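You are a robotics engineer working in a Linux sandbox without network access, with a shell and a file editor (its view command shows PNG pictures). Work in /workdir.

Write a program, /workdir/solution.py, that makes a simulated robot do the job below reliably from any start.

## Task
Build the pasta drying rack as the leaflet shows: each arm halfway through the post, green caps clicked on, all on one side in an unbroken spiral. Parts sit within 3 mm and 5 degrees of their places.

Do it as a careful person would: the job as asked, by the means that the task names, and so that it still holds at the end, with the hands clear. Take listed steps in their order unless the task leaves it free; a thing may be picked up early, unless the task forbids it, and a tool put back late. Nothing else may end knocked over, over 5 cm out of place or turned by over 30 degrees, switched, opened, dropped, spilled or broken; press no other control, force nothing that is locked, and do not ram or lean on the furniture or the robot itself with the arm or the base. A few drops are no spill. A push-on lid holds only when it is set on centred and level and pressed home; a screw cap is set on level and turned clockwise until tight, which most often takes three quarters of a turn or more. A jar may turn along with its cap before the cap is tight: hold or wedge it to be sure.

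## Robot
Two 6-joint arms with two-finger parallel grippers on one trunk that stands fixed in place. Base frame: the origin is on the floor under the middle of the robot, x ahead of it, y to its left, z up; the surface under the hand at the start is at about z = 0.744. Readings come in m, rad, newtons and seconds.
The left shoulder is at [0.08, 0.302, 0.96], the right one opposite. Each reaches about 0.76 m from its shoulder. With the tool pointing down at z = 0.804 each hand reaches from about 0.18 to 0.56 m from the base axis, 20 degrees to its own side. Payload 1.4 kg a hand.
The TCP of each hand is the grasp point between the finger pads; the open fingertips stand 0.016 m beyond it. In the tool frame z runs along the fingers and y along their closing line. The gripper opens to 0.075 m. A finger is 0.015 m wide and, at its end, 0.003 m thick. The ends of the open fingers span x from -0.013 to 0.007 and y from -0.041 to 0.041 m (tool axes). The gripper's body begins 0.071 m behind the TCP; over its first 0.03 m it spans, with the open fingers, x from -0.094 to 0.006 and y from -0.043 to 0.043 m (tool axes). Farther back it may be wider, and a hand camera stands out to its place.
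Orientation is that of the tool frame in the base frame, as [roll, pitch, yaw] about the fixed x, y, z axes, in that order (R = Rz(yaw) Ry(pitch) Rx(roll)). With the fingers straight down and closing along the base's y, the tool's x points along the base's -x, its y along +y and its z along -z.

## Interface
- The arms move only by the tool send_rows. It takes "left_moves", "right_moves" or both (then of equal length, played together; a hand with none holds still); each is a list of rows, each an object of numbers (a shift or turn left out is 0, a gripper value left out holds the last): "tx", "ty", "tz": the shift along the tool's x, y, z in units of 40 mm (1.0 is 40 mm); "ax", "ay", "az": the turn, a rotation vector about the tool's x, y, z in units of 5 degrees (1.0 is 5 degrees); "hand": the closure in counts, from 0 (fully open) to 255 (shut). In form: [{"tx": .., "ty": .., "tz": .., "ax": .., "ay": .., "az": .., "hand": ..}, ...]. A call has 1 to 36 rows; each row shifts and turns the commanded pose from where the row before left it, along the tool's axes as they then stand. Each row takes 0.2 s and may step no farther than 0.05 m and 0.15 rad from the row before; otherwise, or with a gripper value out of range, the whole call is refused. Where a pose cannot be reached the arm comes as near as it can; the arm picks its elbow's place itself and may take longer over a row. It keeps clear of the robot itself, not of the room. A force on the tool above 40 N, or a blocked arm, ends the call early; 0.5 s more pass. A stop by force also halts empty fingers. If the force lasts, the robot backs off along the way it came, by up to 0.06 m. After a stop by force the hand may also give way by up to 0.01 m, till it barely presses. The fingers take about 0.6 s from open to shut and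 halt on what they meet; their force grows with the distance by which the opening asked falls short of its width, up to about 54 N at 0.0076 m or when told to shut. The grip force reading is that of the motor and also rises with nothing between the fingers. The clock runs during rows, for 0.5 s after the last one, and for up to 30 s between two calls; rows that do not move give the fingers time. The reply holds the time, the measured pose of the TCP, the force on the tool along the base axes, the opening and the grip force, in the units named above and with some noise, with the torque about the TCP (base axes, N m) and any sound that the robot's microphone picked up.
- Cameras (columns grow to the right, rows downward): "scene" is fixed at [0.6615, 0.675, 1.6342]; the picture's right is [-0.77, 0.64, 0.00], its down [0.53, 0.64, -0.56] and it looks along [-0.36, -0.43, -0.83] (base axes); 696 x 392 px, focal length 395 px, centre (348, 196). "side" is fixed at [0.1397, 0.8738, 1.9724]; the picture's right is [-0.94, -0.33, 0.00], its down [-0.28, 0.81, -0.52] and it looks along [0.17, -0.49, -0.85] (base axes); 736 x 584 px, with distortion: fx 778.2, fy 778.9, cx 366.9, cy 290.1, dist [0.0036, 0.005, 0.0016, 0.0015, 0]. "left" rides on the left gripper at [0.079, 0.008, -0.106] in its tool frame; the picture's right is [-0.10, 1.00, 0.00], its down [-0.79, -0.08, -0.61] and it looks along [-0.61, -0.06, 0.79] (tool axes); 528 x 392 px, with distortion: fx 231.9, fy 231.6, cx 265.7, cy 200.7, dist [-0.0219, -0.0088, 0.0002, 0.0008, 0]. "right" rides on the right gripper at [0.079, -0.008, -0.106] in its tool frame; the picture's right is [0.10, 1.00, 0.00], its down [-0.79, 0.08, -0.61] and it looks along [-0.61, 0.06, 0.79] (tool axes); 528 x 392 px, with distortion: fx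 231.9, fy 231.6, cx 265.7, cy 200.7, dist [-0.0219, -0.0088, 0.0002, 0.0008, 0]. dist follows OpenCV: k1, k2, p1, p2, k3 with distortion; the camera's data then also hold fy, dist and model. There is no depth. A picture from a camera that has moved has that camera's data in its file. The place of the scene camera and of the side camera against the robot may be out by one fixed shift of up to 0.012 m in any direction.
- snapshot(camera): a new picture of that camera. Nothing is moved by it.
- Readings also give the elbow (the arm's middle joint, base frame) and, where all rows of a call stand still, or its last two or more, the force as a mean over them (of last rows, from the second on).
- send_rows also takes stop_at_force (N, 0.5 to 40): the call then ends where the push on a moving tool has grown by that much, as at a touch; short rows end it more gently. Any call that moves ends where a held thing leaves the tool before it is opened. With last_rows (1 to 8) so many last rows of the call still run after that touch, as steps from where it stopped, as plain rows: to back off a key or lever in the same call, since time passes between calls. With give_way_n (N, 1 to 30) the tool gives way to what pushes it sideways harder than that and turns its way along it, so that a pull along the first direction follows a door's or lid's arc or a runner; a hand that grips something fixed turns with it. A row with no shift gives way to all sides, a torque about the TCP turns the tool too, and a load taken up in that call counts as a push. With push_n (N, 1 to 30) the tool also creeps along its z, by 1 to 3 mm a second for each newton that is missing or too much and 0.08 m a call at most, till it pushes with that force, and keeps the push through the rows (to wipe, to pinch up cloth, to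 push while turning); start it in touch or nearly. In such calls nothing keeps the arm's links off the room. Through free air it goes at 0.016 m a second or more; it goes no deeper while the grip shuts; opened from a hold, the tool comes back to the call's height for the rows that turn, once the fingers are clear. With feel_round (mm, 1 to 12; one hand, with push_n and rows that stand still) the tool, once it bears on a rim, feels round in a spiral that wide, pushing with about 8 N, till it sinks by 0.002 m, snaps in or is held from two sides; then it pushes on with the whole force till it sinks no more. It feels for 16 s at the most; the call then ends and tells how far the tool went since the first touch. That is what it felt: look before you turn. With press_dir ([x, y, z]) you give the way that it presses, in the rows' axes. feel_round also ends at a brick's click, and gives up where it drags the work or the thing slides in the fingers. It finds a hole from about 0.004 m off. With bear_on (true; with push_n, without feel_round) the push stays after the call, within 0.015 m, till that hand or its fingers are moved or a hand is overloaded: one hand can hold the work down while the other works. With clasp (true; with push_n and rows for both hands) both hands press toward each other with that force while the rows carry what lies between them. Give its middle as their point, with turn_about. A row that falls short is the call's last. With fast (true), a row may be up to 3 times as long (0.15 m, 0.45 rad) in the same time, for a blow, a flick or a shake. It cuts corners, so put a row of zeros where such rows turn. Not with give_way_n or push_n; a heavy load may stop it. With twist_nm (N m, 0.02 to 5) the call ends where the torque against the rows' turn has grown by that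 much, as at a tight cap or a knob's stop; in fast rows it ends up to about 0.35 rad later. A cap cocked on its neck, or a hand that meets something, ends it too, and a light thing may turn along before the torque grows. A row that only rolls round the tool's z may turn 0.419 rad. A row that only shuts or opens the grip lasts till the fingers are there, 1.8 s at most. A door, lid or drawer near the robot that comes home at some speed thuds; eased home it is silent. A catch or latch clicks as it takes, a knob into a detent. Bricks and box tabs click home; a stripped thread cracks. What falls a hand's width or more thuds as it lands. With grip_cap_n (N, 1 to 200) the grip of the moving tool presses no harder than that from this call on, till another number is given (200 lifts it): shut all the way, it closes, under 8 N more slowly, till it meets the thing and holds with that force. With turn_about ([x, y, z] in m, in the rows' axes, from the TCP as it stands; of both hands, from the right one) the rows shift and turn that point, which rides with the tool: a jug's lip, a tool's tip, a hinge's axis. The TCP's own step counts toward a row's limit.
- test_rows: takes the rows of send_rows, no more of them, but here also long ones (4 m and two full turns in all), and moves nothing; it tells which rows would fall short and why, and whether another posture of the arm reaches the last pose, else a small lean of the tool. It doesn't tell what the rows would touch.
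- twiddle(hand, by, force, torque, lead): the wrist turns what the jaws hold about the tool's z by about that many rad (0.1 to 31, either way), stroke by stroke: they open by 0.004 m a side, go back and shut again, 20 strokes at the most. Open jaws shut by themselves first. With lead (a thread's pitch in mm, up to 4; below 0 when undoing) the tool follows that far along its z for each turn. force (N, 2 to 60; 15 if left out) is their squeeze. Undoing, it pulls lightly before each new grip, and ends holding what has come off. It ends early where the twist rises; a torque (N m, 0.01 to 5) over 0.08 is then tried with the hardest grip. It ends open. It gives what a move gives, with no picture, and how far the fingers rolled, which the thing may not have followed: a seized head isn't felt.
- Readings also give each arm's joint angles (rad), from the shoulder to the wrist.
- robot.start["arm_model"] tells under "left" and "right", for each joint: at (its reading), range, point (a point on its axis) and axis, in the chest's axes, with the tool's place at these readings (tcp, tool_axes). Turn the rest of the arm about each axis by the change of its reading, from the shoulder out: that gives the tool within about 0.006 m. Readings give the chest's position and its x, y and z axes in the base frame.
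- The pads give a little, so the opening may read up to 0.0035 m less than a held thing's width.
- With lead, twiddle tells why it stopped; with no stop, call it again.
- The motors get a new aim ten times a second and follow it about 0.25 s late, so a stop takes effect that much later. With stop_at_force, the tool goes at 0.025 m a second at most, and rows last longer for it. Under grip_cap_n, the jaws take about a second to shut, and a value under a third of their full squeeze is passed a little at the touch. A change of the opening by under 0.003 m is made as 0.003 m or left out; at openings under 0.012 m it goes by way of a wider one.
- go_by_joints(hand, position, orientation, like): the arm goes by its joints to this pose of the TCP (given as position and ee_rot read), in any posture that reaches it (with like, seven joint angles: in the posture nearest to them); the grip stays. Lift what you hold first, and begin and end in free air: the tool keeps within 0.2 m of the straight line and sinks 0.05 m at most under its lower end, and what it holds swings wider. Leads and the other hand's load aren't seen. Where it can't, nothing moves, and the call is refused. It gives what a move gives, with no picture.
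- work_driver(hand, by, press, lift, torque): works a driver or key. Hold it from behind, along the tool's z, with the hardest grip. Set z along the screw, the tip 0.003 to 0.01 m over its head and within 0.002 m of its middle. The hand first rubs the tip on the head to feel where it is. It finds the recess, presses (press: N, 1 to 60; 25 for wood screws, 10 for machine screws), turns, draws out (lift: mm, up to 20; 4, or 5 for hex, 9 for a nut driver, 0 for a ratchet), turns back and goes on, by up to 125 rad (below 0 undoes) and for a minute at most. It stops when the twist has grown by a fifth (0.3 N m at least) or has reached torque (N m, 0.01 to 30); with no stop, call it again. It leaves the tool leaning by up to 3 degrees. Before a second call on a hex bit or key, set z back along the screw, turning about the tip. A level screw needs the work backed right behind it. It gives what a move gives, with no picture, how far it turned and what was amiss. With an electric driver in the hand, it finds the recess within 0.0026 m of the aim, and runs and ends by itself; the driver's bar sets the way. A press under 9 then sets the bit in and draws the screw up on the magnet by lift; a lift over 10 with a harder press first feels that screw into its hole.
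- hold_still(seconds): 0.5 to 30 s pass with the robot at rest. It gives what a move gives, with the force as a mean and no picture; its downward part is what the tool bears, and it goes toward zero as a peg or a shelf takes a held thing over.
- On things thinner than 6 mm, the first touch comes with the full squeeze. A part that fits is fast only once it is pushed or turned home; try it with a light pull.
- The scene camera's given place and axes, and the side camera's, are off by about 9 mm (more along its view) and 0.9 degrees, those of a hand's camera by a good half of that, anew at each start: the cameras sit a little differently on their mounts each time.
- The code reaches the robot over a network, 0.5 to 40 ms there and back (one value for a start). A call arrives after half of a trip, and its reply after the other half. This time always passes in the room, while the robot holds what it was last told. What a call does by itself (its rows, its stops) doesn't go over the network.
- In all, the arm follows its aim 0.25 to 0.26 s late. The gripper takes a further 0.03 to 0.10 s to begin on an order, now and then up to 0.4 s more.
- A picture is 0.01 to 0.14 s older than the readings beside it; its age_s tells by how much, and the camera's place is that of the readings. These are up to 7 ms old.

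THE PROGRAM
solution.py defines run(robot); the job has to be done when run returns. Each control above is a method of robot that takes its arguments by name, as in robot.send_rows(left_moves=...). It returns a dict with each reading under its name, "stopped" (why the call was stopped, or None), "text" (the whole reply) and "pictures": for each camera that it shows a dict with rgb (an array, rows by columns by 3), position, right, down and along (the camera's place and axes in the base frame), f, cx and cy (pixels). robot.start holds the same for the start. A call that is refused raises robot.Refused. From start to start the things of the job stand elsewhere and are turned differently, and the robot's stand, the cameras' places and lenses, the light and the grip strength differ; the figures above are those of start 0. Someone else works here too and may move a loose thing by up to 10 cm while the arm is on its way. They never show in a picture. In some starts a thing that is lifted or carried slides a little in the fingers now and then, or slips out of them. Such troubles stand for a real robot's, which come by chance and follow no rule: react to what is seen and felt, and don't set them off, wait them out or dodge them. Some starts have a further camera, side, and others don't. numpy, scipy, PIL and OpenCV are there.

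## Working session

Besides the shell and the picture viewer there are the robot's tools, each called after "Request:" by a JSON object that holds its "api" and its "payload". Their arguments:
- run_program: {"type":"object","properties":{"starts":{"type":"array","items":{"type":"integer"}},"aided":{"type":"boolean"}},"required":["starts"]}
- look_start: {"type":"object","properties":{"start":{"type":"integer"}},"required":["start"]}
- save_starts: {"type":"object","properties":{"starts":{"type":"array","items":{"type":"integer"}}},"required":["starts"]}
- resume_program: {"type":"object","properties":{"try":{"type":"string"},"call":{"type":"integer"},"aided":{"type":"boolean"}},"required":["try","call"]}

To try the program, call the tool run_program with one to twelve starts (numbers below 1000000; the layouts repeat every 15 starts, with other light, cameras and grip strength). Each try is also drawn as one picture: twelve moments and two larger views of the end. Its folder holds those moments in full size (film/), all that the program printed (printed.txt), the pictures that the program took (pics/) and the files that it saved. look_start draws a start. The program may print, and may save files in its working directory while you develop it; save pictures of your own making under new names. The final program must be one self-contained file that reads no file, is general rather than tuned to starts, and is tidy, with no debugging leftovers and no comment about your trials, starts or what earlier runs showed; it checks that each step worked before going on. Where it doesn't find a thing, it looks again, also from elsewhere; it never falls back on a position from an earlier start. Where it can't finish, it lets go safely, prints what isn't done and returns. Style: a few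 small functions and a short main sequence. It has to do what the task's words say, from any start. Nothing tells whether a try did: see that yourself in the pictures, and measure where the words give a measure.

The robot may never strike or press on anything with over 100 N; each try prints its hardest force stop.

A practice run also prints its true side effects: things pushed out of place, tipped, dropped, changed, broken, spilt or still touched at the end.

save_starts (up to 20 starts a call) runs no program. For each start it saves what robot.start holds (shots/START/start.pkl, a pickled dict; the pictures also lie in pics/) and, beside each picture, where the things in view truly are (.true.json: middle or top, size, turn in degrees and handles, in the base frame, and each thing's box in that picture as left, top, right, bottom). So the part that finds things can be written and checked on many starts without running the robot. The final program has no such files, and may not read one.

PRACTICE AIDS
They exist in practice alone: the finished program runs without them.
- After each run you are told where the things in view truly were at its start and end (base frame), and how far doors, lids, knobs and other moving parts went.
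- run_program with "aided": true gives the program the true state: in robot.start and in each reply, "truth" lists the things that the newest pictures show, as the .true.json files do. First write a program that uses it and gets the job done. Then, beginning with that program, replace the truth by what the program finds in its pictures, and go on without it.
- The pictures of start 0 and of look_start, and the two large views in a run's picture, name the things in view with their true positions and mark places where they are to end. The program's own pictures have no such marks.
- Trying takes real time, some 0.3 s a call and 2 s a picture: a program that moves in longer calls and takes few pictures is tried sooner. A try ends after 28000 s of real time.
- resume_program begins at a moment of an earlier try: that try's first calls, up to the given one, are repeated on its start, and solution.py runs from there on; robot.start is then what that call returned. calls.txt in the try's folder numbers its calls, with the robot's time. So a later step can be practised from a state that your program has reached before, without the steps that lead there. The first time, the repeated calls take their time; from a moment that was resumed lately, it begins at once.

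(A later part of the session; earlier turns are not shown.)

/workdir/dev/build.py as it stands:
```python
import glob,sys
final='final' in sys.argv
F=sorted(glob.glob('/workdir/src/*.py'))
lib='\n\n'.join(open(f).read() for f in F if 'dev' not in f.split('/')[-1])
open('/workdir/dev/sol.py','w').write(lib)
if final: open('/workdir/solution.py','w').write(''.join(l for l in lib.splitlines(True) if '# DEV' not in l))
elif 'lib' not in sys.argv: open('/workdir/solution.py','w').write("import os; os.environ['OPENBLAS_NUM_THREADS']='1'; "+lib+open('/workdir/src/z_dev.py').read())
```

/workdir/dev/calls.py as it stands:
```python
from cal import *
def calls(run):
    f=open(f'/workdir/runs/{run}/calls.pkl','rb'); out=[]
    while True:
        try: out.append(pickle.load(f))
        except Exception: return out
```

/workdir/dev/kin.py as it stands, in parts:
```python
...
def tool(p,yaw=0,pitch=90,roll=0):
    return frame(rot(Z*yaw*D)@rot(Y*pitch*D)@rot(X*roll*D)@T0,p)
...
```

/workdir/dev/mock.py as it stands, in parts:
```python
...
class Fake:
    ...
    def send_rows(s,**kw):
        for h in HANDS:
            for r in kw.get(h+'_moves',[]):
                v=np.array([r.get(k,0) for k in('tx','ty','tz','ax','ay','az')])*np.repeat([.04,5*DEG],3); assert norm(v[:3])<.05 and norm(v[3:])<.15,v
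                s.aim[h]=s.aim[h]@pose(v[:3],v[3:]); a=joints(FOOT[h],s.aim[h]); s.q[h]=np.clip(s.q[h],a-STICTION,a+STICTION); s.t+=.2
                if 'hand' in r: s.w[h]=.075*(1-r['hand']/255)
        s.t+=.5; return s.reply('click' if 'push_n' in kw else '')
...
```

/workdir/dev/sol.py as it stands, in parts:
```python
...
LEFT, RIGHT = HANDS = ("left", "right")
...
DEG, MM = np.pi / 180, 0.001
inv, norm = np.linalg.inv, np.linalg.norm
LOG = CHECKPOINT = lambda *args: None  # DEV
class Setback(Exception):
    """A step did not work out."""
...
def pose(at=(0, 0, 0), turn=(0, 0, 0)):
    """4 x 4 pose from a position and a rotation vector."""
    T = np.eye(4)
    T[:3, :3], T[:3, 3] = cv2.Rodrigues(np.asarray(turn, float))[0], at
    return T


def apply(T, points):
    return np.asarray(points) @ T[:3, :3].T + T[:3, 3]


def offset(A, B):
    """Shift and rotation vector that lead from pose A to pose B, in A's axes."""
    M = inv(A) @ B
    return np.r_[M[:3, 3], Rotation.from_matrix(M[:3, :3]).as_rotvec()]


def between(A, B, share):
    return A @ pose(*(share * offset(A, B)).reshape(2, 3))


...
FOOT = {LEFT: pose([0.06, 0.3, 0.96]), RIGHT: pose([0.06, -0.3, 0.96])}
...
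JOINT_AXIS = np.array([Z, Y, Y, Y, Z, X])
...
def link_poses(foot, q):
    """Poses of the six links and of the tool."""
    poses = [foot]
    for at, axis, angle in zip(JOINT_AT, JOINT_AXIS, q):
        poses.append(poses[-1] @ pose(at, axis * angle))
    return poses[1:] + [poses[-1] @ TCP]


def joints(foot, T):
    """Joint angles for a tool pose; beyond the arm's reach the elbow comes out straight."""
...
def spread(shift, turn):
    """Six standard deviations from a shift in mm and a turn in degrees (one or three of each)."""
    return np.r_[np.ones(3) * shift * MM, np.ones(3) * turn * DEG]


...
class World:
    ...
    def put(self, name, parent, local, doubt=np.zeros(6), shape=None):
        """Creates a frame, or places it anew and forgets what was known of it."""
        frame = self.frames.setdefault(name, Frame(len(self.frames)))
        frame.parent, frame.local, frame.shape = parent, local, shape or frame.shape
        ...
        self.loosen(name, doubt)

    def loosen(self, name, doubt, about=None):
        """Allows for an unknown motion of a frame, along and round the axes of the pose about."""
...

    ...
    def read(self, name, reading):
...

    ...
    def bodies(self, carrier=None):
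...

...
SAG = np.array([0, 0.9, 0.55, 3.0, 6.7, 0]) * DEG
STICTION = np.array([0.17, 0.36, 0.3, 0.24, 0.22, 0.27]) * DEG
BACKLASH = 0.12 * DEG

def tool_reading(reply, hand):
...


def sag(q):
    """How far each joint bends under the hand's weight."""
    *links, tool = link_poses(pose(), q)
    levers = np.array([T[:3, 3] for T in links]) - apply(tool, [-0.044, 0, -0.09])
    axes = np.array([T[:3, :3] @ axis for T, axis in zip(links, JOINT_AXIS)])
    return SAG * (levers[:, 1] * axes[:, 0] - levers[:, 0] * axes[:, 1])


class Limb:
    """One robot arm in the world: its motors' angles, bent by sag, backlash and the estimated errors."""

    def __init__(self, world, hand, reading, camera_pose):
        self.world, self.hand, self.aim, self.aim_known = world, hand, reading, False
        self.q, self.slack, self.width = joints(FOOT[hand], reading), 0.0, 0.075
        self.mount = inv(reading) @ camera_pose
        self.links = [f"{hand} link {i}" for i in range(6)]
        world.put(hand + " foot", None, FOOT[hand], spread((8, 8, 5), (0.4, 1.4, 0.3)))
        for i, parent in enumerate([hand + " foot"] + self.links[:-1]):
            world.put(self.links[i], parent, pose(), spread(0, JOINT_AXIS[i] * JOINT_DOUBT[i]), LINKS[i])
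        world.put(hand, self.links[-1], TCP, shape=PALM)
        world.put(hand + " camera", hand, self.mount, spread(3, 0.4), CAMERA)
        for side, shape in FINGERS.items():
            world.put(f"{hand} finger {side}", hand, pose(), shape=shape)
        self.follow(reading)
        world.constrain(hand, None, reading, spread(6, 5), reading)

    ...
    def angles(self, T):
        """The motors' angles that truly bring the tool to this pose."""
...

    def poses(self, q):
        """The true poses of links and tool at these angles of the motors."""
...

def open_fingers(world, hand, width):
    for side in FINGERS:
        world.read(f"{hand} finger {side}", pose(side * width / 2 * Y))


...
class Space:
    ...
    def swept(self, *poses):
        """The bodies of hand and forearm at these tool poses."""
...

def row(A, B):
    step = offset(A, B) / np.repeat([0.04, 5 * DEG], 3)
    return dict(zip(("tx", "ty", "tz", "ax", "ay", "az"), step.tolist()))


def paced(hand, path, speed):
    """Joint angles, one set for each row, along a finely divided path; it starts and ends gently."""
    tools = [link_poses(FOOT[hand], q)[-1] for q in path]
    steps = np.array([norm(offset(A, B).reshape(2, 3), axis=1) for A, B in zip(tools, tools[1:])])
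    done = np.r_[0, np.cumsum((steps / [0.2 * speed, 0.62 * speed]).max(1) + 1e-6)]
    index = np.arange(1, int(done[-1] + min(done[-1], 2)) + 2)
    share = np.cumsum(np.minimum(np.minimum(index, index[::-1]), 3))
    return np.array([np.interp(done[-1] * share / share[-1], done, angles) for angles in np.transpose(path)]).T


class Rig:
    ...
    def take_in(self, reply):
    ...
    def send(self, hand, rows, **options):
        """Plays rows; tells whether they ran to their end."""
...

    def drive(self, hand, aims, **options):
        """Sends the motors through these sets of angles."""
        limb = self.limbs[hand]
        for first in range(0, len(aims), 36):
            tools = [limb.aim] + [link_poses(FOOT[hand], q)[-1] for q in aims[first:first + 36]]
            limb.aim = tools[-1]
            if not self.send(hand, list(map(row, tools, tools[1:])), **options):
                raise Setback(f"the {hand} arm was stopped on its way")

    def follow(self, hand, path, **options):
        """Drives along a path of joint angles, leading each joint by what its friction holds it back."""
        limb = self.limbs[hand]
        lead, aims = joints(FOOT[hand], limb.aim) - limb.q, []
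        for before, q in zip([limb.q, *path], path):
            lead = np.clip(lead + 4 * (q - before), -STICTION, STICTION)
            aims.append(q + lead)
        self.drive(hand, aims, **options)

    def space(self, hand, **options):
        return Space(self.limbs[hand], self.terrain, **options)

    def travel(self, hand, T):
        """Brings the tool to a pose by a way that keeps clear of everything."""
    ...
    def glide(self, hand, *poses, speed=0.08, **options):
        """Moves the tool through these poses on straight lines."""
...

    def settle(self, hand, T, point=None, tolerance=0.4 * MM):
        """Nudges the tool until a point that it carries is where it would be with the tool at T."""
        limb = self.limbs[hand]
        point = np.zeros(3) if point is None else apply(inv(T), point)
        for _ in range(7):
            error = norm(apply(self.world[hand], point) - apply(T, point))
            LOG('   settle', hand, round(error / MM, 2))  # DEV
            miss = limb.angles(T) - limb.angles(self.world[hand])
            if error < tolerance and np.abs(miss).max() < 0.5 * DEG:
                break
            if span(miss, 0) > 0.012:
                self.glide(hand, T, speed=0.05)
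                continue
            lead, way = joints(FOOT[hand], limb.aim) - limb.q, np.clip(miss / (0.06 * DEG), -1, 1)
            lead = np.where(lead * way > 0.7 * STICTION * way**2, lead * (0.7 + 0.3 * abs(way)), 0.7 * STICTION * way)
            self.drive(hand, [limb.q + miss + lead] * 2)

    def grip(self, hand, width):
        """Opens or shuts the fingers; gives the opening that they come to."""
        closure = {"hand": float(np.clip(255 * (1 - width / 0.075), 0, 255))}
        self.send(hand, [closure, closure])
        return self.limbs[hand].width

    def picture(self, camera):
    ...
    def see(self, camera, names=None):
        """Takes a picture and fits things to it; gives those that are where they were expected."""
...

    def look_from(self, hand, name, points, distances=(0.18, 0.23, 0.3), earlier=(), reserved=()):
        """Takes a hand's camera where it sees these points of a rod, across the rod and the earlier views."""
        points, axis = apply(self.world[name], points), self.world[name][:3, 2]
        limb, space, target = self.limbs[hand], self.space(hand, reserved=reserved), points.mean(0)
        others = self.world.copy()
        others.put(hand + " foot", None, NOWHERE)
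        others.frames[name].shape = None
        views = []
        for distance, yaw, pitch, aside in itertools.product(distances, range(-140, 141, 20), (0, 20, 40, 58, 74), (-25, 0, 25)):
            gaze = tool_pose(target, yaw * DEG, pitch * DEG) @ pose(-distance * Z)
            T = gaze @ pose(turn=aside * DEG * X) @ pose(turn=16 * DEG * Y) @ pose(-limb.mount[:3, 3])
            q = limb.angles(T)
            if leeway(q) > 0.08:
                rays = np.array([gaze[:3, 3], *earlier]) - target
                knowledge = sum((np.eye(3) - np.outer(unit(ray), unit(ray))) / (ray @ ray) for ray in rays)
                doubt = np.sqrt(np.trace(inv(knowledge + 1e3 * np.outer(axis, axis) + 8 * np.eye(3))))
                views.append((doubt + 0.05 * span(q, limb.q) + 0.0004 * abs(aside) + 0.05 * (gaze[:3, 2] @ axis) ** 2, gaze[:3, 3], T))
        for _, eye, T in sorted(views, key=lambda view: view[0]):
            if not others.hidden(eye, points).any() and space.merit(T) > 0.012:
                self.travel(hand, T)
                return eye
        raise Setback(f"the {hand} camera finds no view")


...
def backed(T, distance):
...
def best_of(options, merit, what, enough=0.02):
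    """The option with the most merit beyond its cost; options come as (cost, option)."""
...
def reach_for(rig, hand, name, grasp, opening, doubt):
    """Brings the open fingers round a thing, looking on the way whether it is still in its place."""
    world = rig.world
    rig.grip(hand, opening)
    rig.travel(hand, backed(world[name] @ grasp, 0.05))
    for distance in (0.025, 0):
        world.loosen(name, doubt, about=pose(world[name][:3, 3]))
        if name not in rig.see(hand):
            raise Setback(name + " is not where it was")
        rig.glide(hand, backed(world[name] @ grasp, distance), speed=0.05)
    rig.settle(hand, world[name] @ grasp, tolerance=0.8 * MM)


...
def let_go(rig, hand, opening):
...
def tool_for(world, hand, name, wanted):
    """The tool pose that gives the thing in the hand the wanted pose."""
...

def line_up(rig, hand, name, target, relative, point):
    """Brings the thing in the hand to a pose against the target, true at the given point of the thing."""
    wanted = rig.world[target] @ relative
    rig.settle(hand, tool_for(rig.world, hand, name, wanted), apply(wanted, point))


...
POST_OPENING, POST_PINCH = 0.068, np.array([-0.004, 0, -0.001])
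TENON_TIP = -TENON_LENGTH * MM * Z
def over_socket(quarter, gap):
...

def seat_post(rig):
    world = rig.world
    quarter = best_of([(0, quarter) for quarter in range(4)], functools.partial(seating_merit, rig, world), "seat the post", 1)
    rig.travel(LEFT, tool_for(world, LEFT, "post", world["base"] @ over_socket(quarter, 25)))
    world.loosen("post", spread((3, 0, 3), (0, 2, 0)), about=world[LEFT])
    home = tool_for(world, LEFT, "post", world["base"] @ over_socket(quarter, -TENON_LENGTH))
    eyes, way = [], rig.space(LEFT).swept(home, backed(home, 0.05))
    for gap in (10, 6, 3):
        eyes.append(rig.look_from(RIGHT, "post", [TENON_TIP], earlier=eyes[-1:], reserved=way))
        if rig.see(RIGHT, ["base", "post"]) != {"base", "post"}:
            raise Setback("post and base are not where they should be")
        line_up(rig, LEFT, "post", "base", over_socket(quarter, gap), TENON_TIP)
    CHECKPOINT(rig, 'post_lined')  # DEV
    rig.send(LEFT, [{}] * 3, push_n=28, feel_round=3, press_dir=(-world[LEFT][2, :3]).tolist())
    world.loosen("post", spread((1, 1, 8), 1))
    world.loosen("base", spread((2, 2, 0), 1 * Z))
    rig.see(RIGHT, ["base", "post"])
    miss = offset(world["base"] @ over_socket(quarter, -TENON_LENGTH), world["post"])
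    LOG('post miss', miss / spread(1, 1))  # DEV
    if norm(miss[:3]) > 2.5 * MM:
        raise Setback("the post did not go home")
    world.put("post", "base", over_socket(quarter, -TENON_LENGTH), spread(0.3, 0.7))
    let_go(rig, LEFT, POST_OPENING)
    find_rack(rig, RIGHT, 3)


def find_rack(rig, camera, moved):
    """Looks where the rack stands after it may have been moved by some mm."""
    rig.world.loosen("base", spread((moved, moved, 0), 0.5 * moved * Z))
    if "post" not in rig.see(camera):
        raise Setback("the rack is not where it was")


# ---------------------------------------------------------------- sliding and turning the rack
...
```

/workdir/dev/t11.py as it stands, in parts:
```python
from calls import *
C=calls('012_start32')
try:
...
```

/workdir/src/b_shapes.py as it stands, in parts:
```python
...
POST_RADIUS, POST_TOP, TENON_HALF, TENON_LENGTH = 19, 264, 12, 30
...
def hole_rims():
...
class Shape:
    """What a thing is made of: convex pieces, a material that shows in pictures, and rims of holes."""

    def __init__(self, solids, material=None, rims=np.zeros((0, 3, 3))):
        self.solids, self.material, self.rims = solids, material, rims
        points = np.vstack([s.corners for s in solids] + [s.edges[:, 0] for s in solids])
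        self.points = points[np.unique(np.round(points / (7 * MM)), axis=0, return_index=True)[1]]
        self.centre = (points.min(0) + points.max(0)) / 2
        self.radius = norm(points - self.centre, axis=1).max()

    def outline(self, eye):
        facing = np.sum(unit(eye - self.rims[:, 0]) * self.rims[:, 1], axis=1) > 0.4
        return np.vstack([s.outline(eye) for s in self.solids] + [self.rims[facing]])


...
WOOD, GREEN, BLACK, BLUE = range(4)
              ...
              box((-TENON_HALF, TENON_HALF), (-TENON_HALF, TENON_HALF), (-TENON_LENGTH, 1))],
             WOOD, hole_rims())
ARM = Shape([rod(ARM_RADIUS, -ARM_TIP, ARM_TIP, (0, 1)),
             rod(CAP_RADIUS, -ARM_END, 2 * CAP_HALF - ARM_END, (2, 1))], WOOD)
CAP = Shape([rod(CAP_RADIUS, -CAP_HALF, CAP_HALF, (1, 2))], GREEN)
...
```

View /workdir/tmp/a.png

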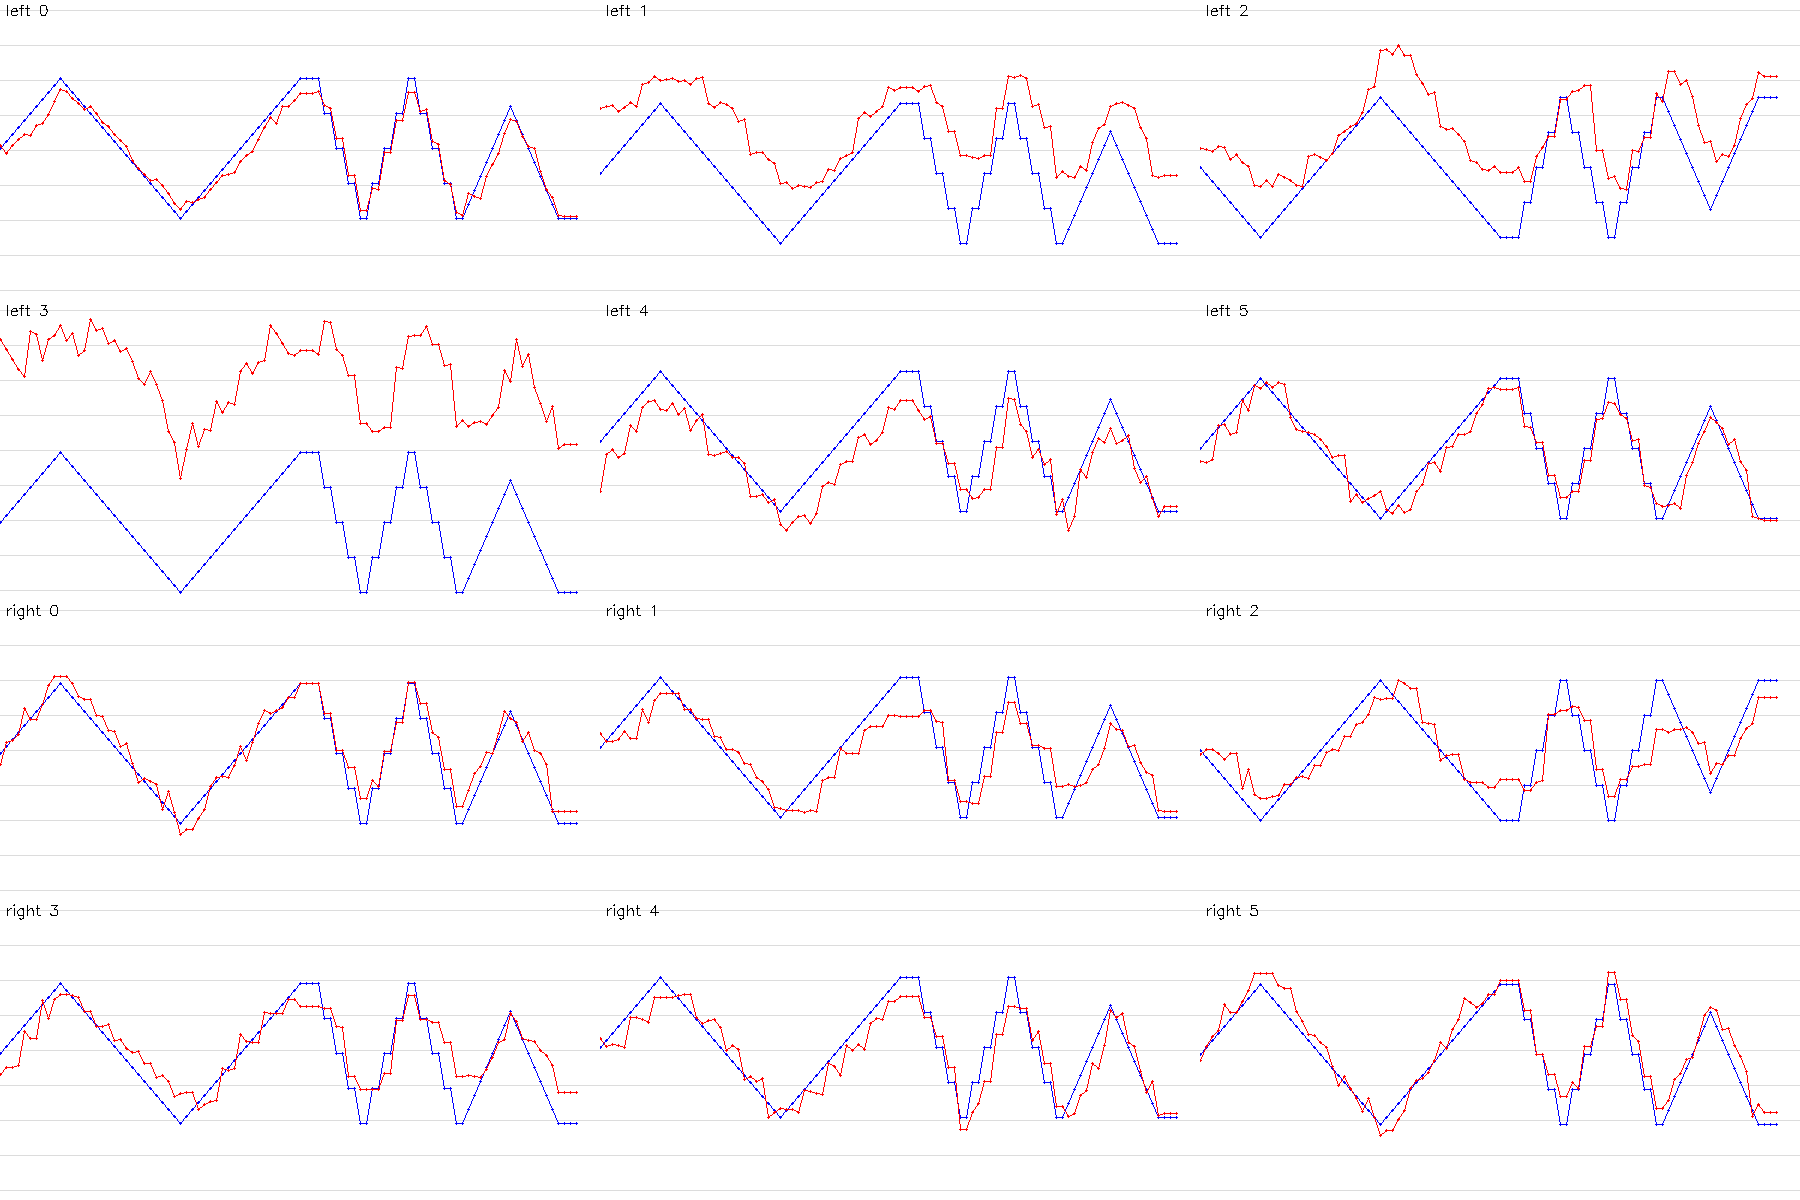

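```bash
cd /workdir && cat > dev/cfg.py <<'EOF'
RESUME='/workdir/runs/011_start32/ck_33_step2.pkl'
def experiment(G,rig,spy,S):
    globals().update({k:v for k,v in G.items() if k[:2]!='__'}); w=rig.world
    quarter = best_of([(0, quarter) for quarter in range(4)], functools.partial(seating_merit, rig, w), "seat the post", 1)
    rig.travel(LEFT, tool_for(w, LEFT, "post", w["base"] @ over_socket(quarter, 70)))
    def both(ds):
        rows={}
        for h,l in rig.limbs.items():
            rows[h+'_moves']=[]
            for d in ds:
                T=link_poses(FOOT[h],joints(FOOT[h],l.aim)+d)[-1]; rows[h+'_moves']+=[row(l.aim,T) if np.any(d) else {}]; l.aim=T
        rig.take_in(spy.send_rows(**rows))
    sg=np.array([1,1,-1,1,1,1])*DEG
    for i in range(8): both([0*sg]*2)
    for i in range(10): both([.002*sg])
    for i in range(10): both([.02*sg])
    for i in range(10): both([np.eye(6)[5]*.2*DEG*(-1)**i])
    for i in range(6): both([np.eye(6)[4]*1*DEG*(-1)**i])
    for i in range(16): both([.1*sg*(-1)**i]*10)
    for i in range(16): both([1*sg*(-1)**i])
    for i in range(16): both([a*sg for a in (.6,-1.1,.9,-.7,.5,-.2)])
EOF
sed -i "s/C=calls('012_start32')/C=calls(sys.argv[1])/; /^try:/,/^except/d" dev/t11.py
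```

```text
(no output)
```

Request:
{"api": "resume_program", "payload": {"try": "011_start32", "call": 33}}

```text
start 32: the program ran to its end; ended at 159 s after 93 calls; force stops 0; side effects: rack post is still touched; picture: runs/013_start32/film.png
truly, at the start (base frame, m): drying rack base middle [0.47, -0.011, 0.754], turned 1.0 degrees; drying rack post middle [0.429, 0.196, 0.769], turned -86.0 degrees; drying rack arm middle [0.505, -0.178, 0.756], turned -81.0 degrees; drying rack arm middle [0.513, -0.222, 0.756], turned -81.0 degrees; drying rack arm middle [0.52, -0.266, 0.756], turned -81.0 degrees; drying rack arm middle [0.527, -0.311, 0.756], turned -81.0 degrees; drying rack arm middle [0.535, -0.355, 0.756], turned -81.0 degrees; drying rack arm middle [0.542, -0.399, 0.756], turned -81.0 degrees; arm end cap middle [0.361, 0.371, 0.747], turned -79.0 degrees; arm end cap middle [0.53, 0.271, 0.747], turned -48.0 degrees; arm end cap middle [0.33, 0.032, 0.747], turned -4.0 degrees; arm end cap middle [0.465, 0.273, 0.747], turned -153.0 degrees; arm end cap middle [0.501, 0.133, 0.747], turned 119.0 degrees; arm end cap middle [0.35, 0.125, 0.747], turned 39.0 degrees; brass grinder nut middle [0.477, -0.593, 0.745], turned -86.0 degrees; white burr ring middle [0.403, -0.693, 0.745], turned -86.0 degrees
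truly, at the end (base frame, m): drying rack base middle [0.47, -0.011, 0.754], turned 1.0 degrees; drying rack post middle [0.467, -0.006, 0.965], turned -90.0 degrees; drying rack arm middle [0.505, -0.178, 0.756], turned -81.0 degrees; drying rack arm middle [0.513, -0.222, 0.756], turned -81.0 degrees; drying rack arm middle [0.52, -0.266, 0.756], turned -81.0 degrees; drying rack arm middle [0.527, -0.311, 0.756], turned -81.0 degrees; drying rack arm middle [0.535, -0.355, 0.756], turned -81.0 degrees; drying rack arm middle [0.542, -0.399, 0.756], turned -81.0 degrees; arm end cap middle [0.361, 0.371, 0.747], turned -79.0 degrees; arm end cap middle [0.53, 0.271, 0.747], turned -48.0 degrees; arm end cap middle [0.33, 0.032, 0.747], turned -4.0 degrees; arm end cap middle [0.465, 0.273, 0.747], turned -153.0 degrees; arm end cap middle [0.501, 0.133, 0.747], turned 119.0 degrees; arm end cap middle [0.35, 0.125, 0.747], turned 39.0 degrees; post rest middle [0.438, 0.197, 0.753], turned -86.0 degrees; drying rack leaflet middle [0.754, 0.015, 0.869], turned -86.0 degrees
```

```bash
cd /workdir/dev && python3 t11.py 013_start32
```

```text
left [-51.29  20.1   24.04 -32.53  51.2   -7.67] [ 51.28  20.11   0.   114.02 -32.6  141.29   7.68]
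right [-19.88  -9.68   4.29  82.21  -0.06  -0.86] [-19.82  -9.68   0.    94.31  82.22  90.18  -0.8 ]
```

View /workdir/tmp/a.png

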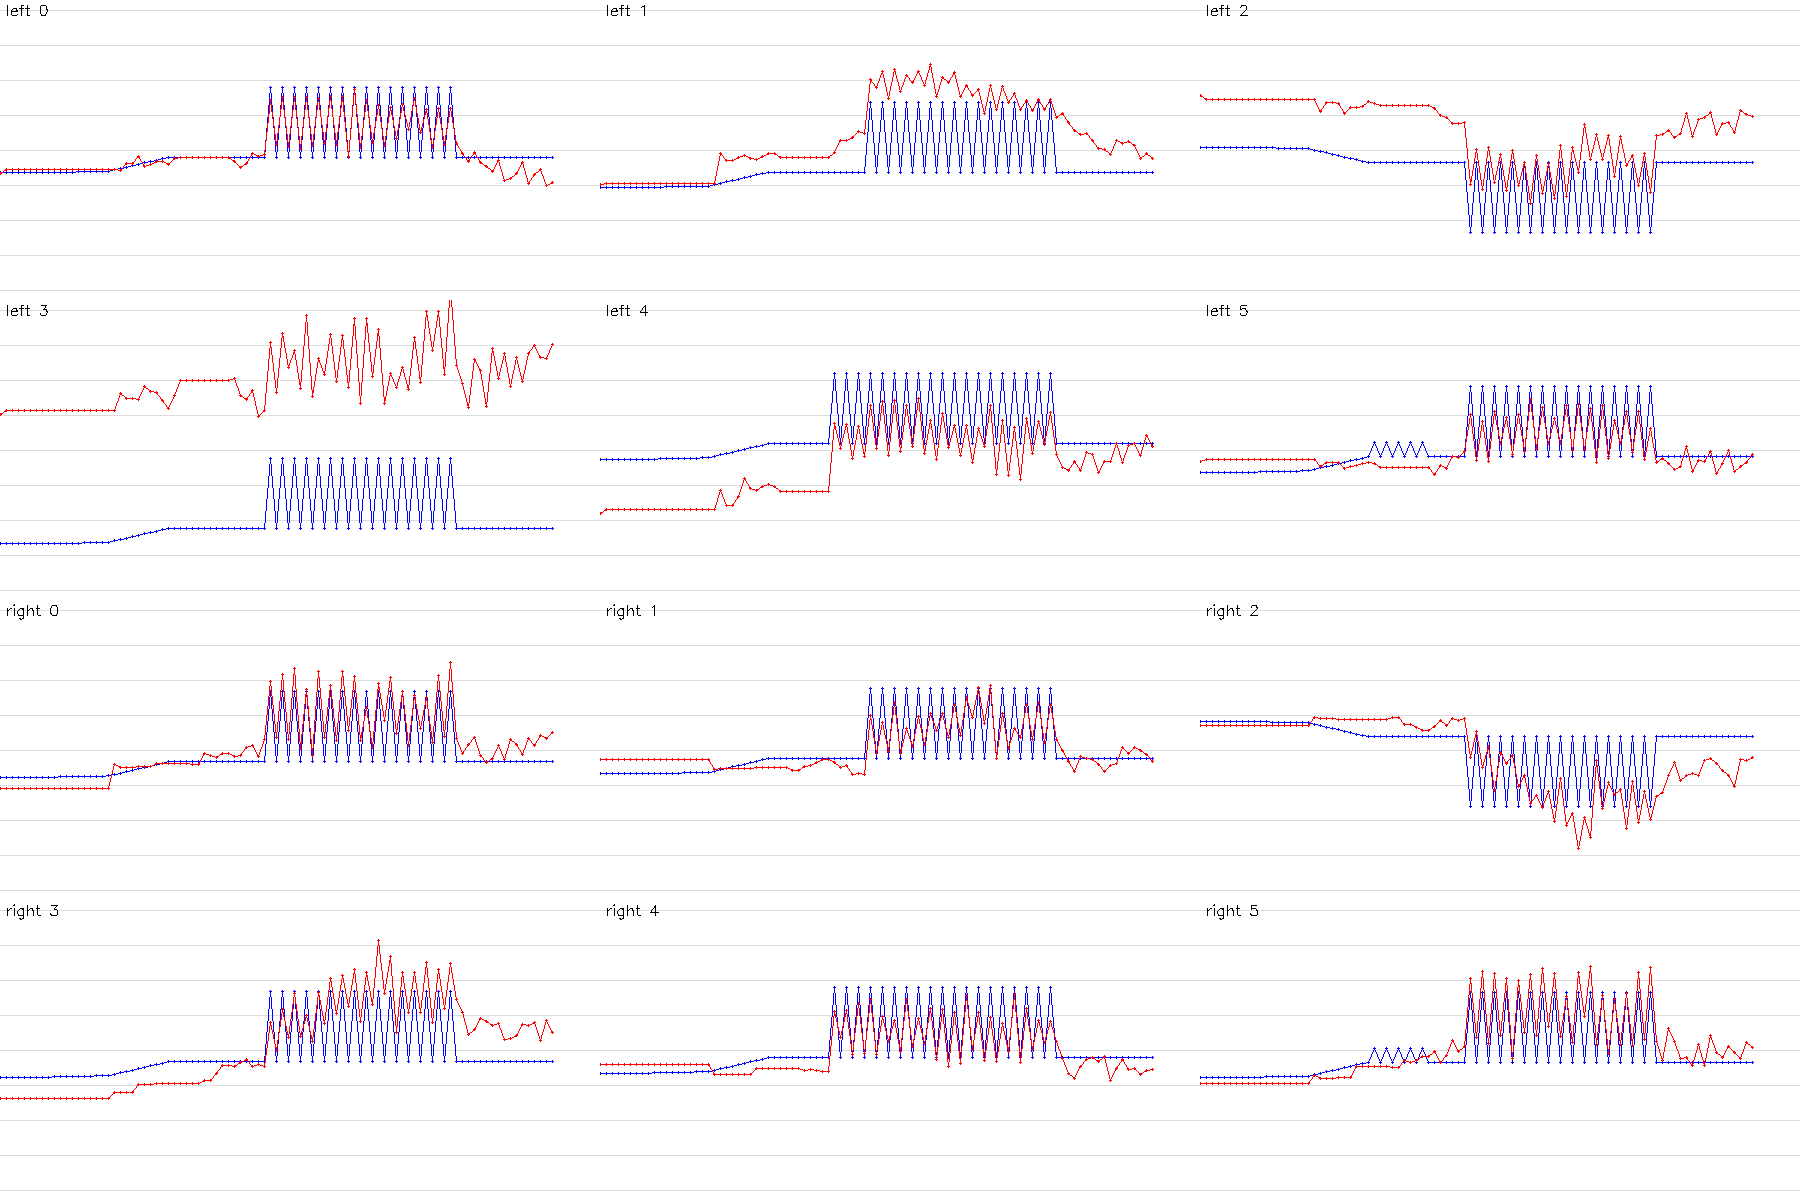

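```bash
cd /workdir/dev && cat >> calls.py <<'EOF'
def tau(c,h):
    q=joints(FOOT[h],tool_reading(c['r'],h)); *L,T=link_poses(FOOT[h],q); F=np.array(c['r'][h+'_ft_force']); M=np.array(c['r'][h+'_torque'])
    return np.array([(A[:3,:3]@a)@(np.cross(T[:3,3]-A[:3,3],F)+M) for A,a in zip(L,JOINT_AXIS)]),q-joints(FOOT[h],c['aim'][h]),F
EOF
cat > t12.py <<'EOF'
from calls import *
C=calls('012_start32')+calls('013_start32')
for h in HANDS:
    t,d,F=map(np.array,zip(*[tau(c,h) for c in C]))
    print(h,'F',F.mean(0),F.std(0),'\n tau',t.mean(0),t.std(0),'\n defl',d.mean(0)/DEG,d.std(0)/DEG,'\n k',t.mean(0)/d.mean(0))
EOF
python3 t12.py
```

```text
left F [-0.14  0.09 -1.8 ] [1.54 1.8  0.91] 
 tau [-0.01  0.87  0.74  0.33 -0.04  0.01] [0.42 0.44 0.55 0.2  0.28 0.07] 
 defl [-0.04  0.54  0.56  2.03 -0.36 -0.06] [0.15 0.36 0.29 0.32 0.28 0.19] 
 k [ 15.58  92.48  75.88   9.32   5.93 -12.58]
right F [ 0.27 -0.09  0.21] [1.36 0.7  1.43] 
 tau [ 0.   -0.02 -0.1  -0.07 -0.    0.  ] [0.17 0.18 0.52 0.31 0.13 0.05] 
 defl [ 0.09 -0.04 -0.06  0.09 -0.09  0.1 ] [0.18 0.25 0.35 0.34 0.21 0.18] 
 k [  0.31  27.68 100.36 -45.14   1.19   0.98]
```

```bash
cd /workdir && python3 - <<'EOF'
def sub(p,a,b,n=1):
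    s=open(p).read(); assert a in s,(p,a); open(p,'w').write(s.replace(a,b) if n==0 else s.replace(a,b,n))
def cut(p,a,b,new):
    s=open(p).read(); i=s.index(a); j=s.index(b,i) if b else len(s); open(p,'w').write(s[:i]+new+s[j:])
open('dev/ed.py','w').write('''import glob
def _p(p): return glob.glob(f'/workdir/src/{p}_*.py')[0] if len(p)==1 else p
def sub(p,a,b,n=1):
    p=_p(p); s=open(p).read(); assert a in s,(p,a); open(p,'w').write(s.replace(a,b) if n==0 else s.replace(a,b,n))
def cut(p,a,b,new):
    p=_p(p); s=open(p).read(); i=s.index(a); j=s.index(b,i) if b else len(s); open(p,'w').write(s[:i]+new+s[j:])
''')
import sys; sys.path.insert(0,'dev'); from ed import *
sub('b','''    """What a thing is made of: convex pieces, a material that shows in pictures, and rims of holes."""

    def __init__(self, solids, material=None, rims=np.zeros((0, 3, 3))):
        self.solids, self.material, self.rims = solids, material, rims
''','''    """A thing's convex pieces, the material that shows in pictures, the rims of its holes and its weight."""

    def __init__(self, solids, material=None, rims=np.zeros((0, 3, 3)), weight=0.0):
        self.solids, self.material, self.rims, self.weight = solids, material, rims, weight
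''')
sub('b','WOOD, hole_rims())','WOOD, hole_rims(), weight=1.8)')
sub('b','(2, 1))], WOOD)','(2, 1))], WOOD, weight=0.22)')
cut('d','def sag(q)','class Limb','''def torques(poses, point, force):
    """The joint torques from a force (base axes) at a point (tool axes), given the poses of links and tool."""
    links = np.array(poses[:6])
    moments = np.cross(apply(poses[6], point) - links[:, :3, 3], force)
    return np.einsum("ni,nij,nj->n", moments, links[:, :3, :3], JOINT_AXIS)


def sag(q):
    """How far each joint bends under the hand's weight."""
    return SAG * torques(link_poses(pose(), q), [-0.044, 0, -0.09], -Z)


''')
sub('d','BACKLASH =','STIFFNESS = np.array([80, 80, 80, 10, 10, 10])\nBACKLASH =')
sub('d','STICTION = np.array([0.17, 0.36, 0.3, 0.24, 0.22, 0.27])','STICTION = np.array([0.12, 0.3, 0.28, 0.2, 0.2, 0.18])')
sub('d','''        self.mount = inv(reading)''','''        self.wanted, self.lead, self.trim = self.q, np.zeros(6), np.zeros(6)
        self.mount = inv(reading)''')
sub('d','''

def open_fingers''','''
    def strain(self, q, point, force):
        """How far the soft joints must aim beyond q to exert a force at a point of the tool."""
        return torques(self.poses(q), point, force) / STIFFNESS

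    def aims(self, path):
        """Where the motors must aim to pass these angles in spite of friction, load and drift."""
        to_tool, aims = inv(self.world[self.hand]), []
        loads = [(apply(to_tool @ T, shape.centre), shape.weight * Z)
                 for shape, T in self.world.bodies(self.hand).values() if shape.weight]
        for before, q in zip([self.q, *path], path):
            self.wanted, self.lead = q, np.clip(self.lead + (q - before), -STICTION, STICTION)
            aims.append(q + self.lead + self.trim + sum(self.strain(q, *load) for load in loads))
        return np.array(aims)

    def learn_drift(self):
        self.trim = np.clip(self.trim + 0.5 * np.clip(self.wanted - self.q, -0.6 * DEG, 0.6 * DEG), -DEG, DEG)


def open_fingers''')
cut('g','def row(A, B)','def paced','''def rows_between(A, B):
    """The fewest rows that lead from one tool pose to another."""
    count = int((norm(offset(A, B).reshape(2, 3), axis=1) / [0.049, 0.148]).max()) + 1
    stations = [between(A, B, share) for share in np.linspace(0, 1, count + 1)]
    steps = [offset(A, B) / np.repeat([0.04, 5 * DEG], 3) for A, B in zip(stations, stations[1:])]
    return [dict(zip(("tx", "ty", "tz", "ax", "ay", "az"), step.tolist())) for step in steps]


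''')
cut('g','    def drive(','    def space(','''    def drive(self, hand, aims, **options):
        """Sends the motors through these sets of angles."""
        limb = self.limbs[hand]
        for first in range(0, len(aims), 30):
            tools = [limb.aim] + [link_poses(FOOT[hand], q)[-1] for q in aims[first:first + 30]]
            limb.aim = tools[-1]
            if not self.send(hand, sum(map(rows_between, tools, tools[1:]), []), **options):
                raise Setback(f"the {hand} arm was stopped on its way")

    def follow(self, hand, path, touching=False):
        """Drives along a path of joint angles."""
        self.drive(hand, self.limbs[hand].aims(path))
        if not touching:
            self.limbs[hand].learn_drift()

    def press(self, hand, point, force, shares):
        """Pushes, where the tool stands, with these shares of a force one after the other."""
        limb = self.limbs[hand]
        strain = limb.strain(limb.q, apply(inv(self.world[hand]), point), force)
        self.drive(hand, limb.aims([limb.wanted] * len(shares)) + np.outer(shares, strain))

''')
cut('g','    def settle(','    def grip(','''    def settle(self, hand, T, point=None, tolerance=1 * MM):
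        """Nudges the tool until a point that it carries is where it would be with the tool at T."""
        point = np.zeros(3) if point is None else apply(inv(T), point)
        for attempt in range(12):
            error = norm(apply(self.world[hand], point) - apply(T, point))
            LOG('   settle', hand, round(error / MM, 2))  # DEV
            if error < tolerance * (1 + attempt / 10):
                break
            self.glide(hand, T)

''')
sub('g','''distances=(0.18, 0.23, 0.3), earlier=(), reserved=()):''','''distances=(0.18, 0.23, 0.3), pitches=(0, 20, 40, 58, 74), earlier=(), reserved=()):''')
sub('g','range(-140, 141, 20), (0, 20, 40, 58, 74),','range(-140, 141, 20), pitches,')
sub('g','''        raise Setback(f"the {hand} camera finds no view")''','''        return self.world[hand + " camera"][:3, 3]''')
sub('i','rig.settle(hand, world[name] @ grasp, tolerance=0.8 * MM)','rig.settle(hand, world[name] @ grasp, tolerance=1.2 * MM)')
cut('i','def line_up',None,'''def feel_in(rig, hand, name, entry, tip, way, reach, tries=12):
    """Dabs the held thing's tip lightly at an opening, which it meets in the pose entry, until it goes in."""
    world, aside = rig.world, np.zeros(3)
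    for _ in range(tries):
        for depth in (-4, reach):
            T = tool_for(world, hand, name, entry @ pose(aside + depth * MM * way))
            rig.glide(hand, T, speed=0.05, touching=depth > 0)
        reached = apply(inv(entry) @ world[name], tip) - tip
        LOG('   dab', reached / MM, offset(entry, world[name])[3:] / DEG)  # DEV
        if reached @ way > 3.5 * MM:
            return True
        aside -= 0.4 * reached * (X + Y)
    return False
''')
cut('j','def seat_post','def find_rack','''def seat_post(rig):
    world = rig.world
    quarter = best_of([(0, quarter) for quarter in range(4)], functools.partial(seating_merit, rig, world), "seat the post", 1)
    rig.travel(LEFT, tool_for(world, LEFT, "post", world["base"] @ over_socket(quarter, 25)))
    world.loosen("post", spread((3, 0, 3), (0, 2, 0)), about=world[LEFT])
    home = tool_for(world, LEFT, "post", world["base"] @ over_socket(quarter, -TENON_LENGTH))
    eyes, way = [], rig.space(LEFT).swept(home, backed(home, 0.05))
    for gap in (10, 6):
        eyes.append(rig.look_from(RIGHT, "post", [TENON_TIP], pitches=(22, 35, 50), earlier=eyes[-1:], reserved=way))
        if rig.see(RIGHT, ["base", "post"]) != {"base", "post"}:
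            raise Setback("post and base are not where they should be")
        rig.glide(LEFT, tool_for(world, LEFT, "post", world["base"] @ over_socket(quarter, gap)))
    CHECKPOINT(rig, 'post_lined')  # DEV
    for i in range(4):
        done = feel_in(rig, LEFT, "post", world["base"] @ over_socket(quarter, 0), TENON_TIP, -Z, 10, 25)
        rig.picture(RIGHT)
    if not done:
        raise Setback("the post did not go in")
    home = world["base"] @ over_socket(quarter, -TENON_LENGTH)
    rig.glide(LEFT, tool_for(world, LEFT, "post", home), speed=0.04, touching=True)
    for force in (0, 4, 8, 12, 16, 20, 25):
        rig.press(LEFT, home[:3, 3], -force * Z, [0.3, 0.6, 0.8, 1, 1, 1])
        LOG('pressed', force, offset(home, world["post"]) / spread(1, 1))  # DEV
        rig.press(LEFT, home[:3, 3], -force * Z, [0.7, 0.3, 0, 0])
        rig.picture(RIGHT)
        LOG('relaxed', force, offset(home, world["post"]) / spread(1, 1), [t for t in rig.robot.truth if t['name'][-4:] in ('post', 'base')])  # DEV
    world.put("post", "base", over_socket(quarter, -TENON_LENGTH), spread((0.3, 0.3, 3), 0.7))
    let_go(rig, LEFT, POST_OPENING)
    find_rack(rig, RIGHT, 3)
    LOG('post miss', offset(world["base"] @ over_socket(quarter, -TENON_LENGTH), world["post"]) / spread(1, 1))  # DEV


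''')
EOF
echo "LAST=3" > dev/cfg.py; python3 dev/build.py
```

```text
(no output)
```

Request:
{"api": "run_program", "payload": {"starts": [1,3,35], "aided": true}}

```text
start 1: the program ran to its end; ended at 270 s after 241 calls; force stops 0; side effects: rack post is still touched; picture: runs/014_start1/film.png
truly, at the start (base frame, m): drying rack base middle [0.481, -0.048, 0.758], turned -155.0 degrees; drying rack post middle [0.406, 0.14, 0.773], turned -87.0 degrees; drying rack arm middle [0.535, -0.258, 0.76], turned -105.0 degrees; drying rack arm middle [0.524, -0.302, 0.76], turned -105.0 degrees; drying rack arm middle [0.513, -0.345, 0.76], turned -105.0 degrees; drying rack arm middle [0.501, -0.389, 0.76], turned -105.0 degrees; drying rack arm middle [0.49, -0.432, 0.76], turned -105.0 degrees; drying rack arm middle [0.479, -0.475, 0.76], turned -105.0 degrees; arm end cap middle [0.403, 0.265, 0.751], turned -6.0 degrees; arm end cap middle [0.552, 0.29, 0.751], turned -41.0 degrees; arm end cap middle [0.624, 0.331, 0.751], turned -95.0 degrees; arm end cap middle [0.278, 0.054, 0.751], turned -65.0 degrees; arm end cap middle [0.486, 0.299, 0.751], turned 74.0 degrees; arm end cap middle [0.593, 0.21, 0.751], turned -97.0 degrees; post rest middle [0.415, 0.14, 0.756], turned -87.0 degrees; dowel rest middle [0.511, -0.368, 0.75], turned -105.0 degrees
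truly, at the end (base frame, m): drying rack base middle [0.481, -0.048, 0.758], turned -155.0 degrees; drying rack post middle [0.474, -0.036, 0.922], turned -155.0 degrees; drying rack arm middle [0.535, -0.258, 0.76], turned -105.0 degrees; drying rack arm middle [0.524, -0.302, 0.76], turned -105.0 degrees; drying rack arm middle [0.513, -0.345, 0.76], turned -105.0 degrees; drying rack arm middle [0.501, -0.389, 0.76], turned -105.0 degrees; drying rack arm middle [0.49, -0.432, 0.76], turned -105.0 degrees; drying rack arm middle [0.479, -0.475, 0.76], turned -105.0 degrees; arm end cap middle [0.403, 0.265, 0.751], turned -6.0 degrees; arm end cap middle [0.552, 0.29, 0.751], turned -41.0 degrees; arm end cap middle [0.624, 0.331, 0.751], turned -95.0 degrees; arm end cap middle [0.278, 0.054, 0.751], turned -65.0 degrees; arm end cap middle [0.486, 0.299, 0.751], turned 74.0 degrees; arm end cap middle [0.593, 0.21, 0.751], turned -97.0 degrees; post rest middle [0.415, 0.14, 0.756], turned -87.0 degrees; drying rack leaflet middle [0.763, -0.017, 0.873], turned -86.0 degrees
FAILED step 2 Setback('the post did not go in')

start 3: the program ran to its end; ended at 245 s after 211 calls; force stops 0; side effects: none; picture: runs/014_start3/film.png
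truly, at the start (base frame, m): drying rack base middle [0.483, 0.0, 0.755], turned -67.0 degrees; drying rack post middle [0.398, 0.228, 0.77], turned -104.0 degrees; drying rack arm middle [0.411, -0.216, 0.757], turned -94.0 degrees; drying rack arm middle [0.408, -0.26, 0.757], turned -94.0 degrees; drying rack arm middle [0.404, -0.304, 0.757], turned -94.0 degrees; drying rack arm middle [0.401, -0.35, 0.757], turned -94.0 degrees; drying rack arm middle [0.397, -0.394, 0.757], turned -94.0 degrees; drying rack arm middle [0.394, -0.439, 0.757], turned -94.0 degrees; arm end cap middle [0.496, 0.31, 0.748], turned -89.0 degrees; arm end cap middle [0.556, 0.324, 0.748], turned 138.0 degrees; arm end cap middle [0.304, 0.164, 0.748], turned 86.0 degrees; arm end cap middle [0.372, 0.407, 0.748], turned 28.0 degrees; arm end cap middle [0.443, 0.362, 0.748], turned -179.0 degrees; arm end cap middle [0.712, 0.296, 0.748], turned 152.0 degrees; dowel rest middle [0.406, -0.328, 0.747], turned -94.0 degrees; post rest middle [0.408, 0.225, 0.754], turned -104.0 degrees
truly, at the end (base frame, m): drying rack base middle [0.483, 0.0, 0.755], turned -67.0 degrees; drying rack post middle [0.563, -0.096, 0.788], turned -107.0 degrees; drying rack arm middle [0.411, -0.216, 0.757], turned -94.0 degrees; drying rack arm middle [0.408, -0.26, 0.757], turned -94.0 degrees; drying rack arm middle [0.404, -0.304, 0.757], turned -94.0 degrees; drying rack arm middle [0.401, -0.35, 0.757], turned -94.0 degrees; drying rack arm middle [0.397, -0.394, 0.757], turned -94.0 degrees; drying rack arm middle [0.394, -0.439, 0.757], turned -94.0 degrees; arm end cap middle [0.496, 0.31, 0.748], turned -89.0 degrees; arm end cap middle [0.556, 0.324, 0.748], turned 138.0 degrees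; arm end cap middle [0.304, 0.164, 0.748], turned 86.0 degrees; arm end cap middle [0.372, 0.407, 0.748], turned 28.0 degrees; arm end cap middle [0.443, 0.362, 0.748], turned -179.0 degrees; arm end cap middle [0.712, 0.296, 0.748], turned 152.0 degrees; post rest middle [0.408, 0.226, 0.754], turned -104.0 degrees; drying rack leaflet middle [0.756, 0.016, 0.87], turned -97.0 degrees
FAILED step 2 Setback('the rack is not where it was')

start 35: the program ran to its end; ended at 96 s after 78 calls; force stops 0; side effects: none; picture: runs/014_start35/film.png
truly, at the start (base frame, m): drying rack base middle [0.515, 0.052, 0.751], turned 15.0 degrees; drying rack post middle [0.4, 0.277, 0.766], turned -93.0 degrees; drying rack arm middle [0.502, -0.189, 0.753], turned -96.0 degrees; drying rack arm middle [0.498, -0.234, 0.753], turned -96.0 degrees; drying rack arm middle [0.493, -0.278, 0.753], turned -96.0 degrees; drying rack arm middle [0.489, -0.323, 0.753], turned -96.0 degrees; drying rack arm middle [0.485, -0.367, 0.753], turned -96.0 degrees; drying rack arm middle [0.48, -0.412, 0.753], turned -96.0 degrees; arm end cap middle [0.532, 0.398, 0.744], turned 80.0 degrees; arm end cap middle [0.676, 0.334, 0.744], turned -147.0 degrees; arm end cap middle [0.636, 0.433, 0.744], turned -166.0 degrees; arm end cap middle [0.718, 0.259, 0.744], turned 112.0 degrees; arm end cap middle [0.466, 0.481, 0.744], turned -112.0 degrees; arm end cap middle [0.405, 0.393, 0.744], turned 169.0 degrees; post rest middle [0.409, 0.276, 0.75], turned -93.0 degrees; dowel rest middle [0.495, -0.301, 0.743], turned -96.0 degrees
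truly, at the end (base frame, m): drying rack base middle [0.515, 0.052, 0.751], turned 15.0 degrees; drying rack post middle [0.515, 0.052, 0.89], turned -165.0 degrees; drying rack arm middle [0.502, -0.189, 0.753], turned -96.0 degrees; drying rack arm middle [0.498, -0.234, 0.753], turned -96.0 degrees; drying rack arm middle [0.493, -0.278, 0.753], turned -96.0 degrees; drying rack arm middle [0.489, -0.323, 0.753], turned -96.0 degrees; drying rack arm middle [0.485, -0.367, 0.753], turned -96.0 degrees; drying rack arm middle [0.48, -0.412, 0.753], turned -96.0 degrees; arm end cap middle [0.532, 0.398, 0.744], turned 80.0 degrees; arm end cap middle [0.676, 0.334, 0.744], turned -147.0 degrees; arm end cap middle [0.636, 0.433, 0.744], turned -166.0 degrees; arm end cap middle [0.718, 0.259, 0.744], turned 112.0 degrees; arm end cap middle [0.466, 0.481, 0.744], turned -112.0 degrees; arm end cap middle [0.405, 0.393, 0.744], turned 169.0 degrees; post rest middle [0.409, 0.276, 0.75], turned -93.0 degrees; drying rack leaflet middle [0.766, 0.01, 0.866], turned -92.0 degrees
END
```

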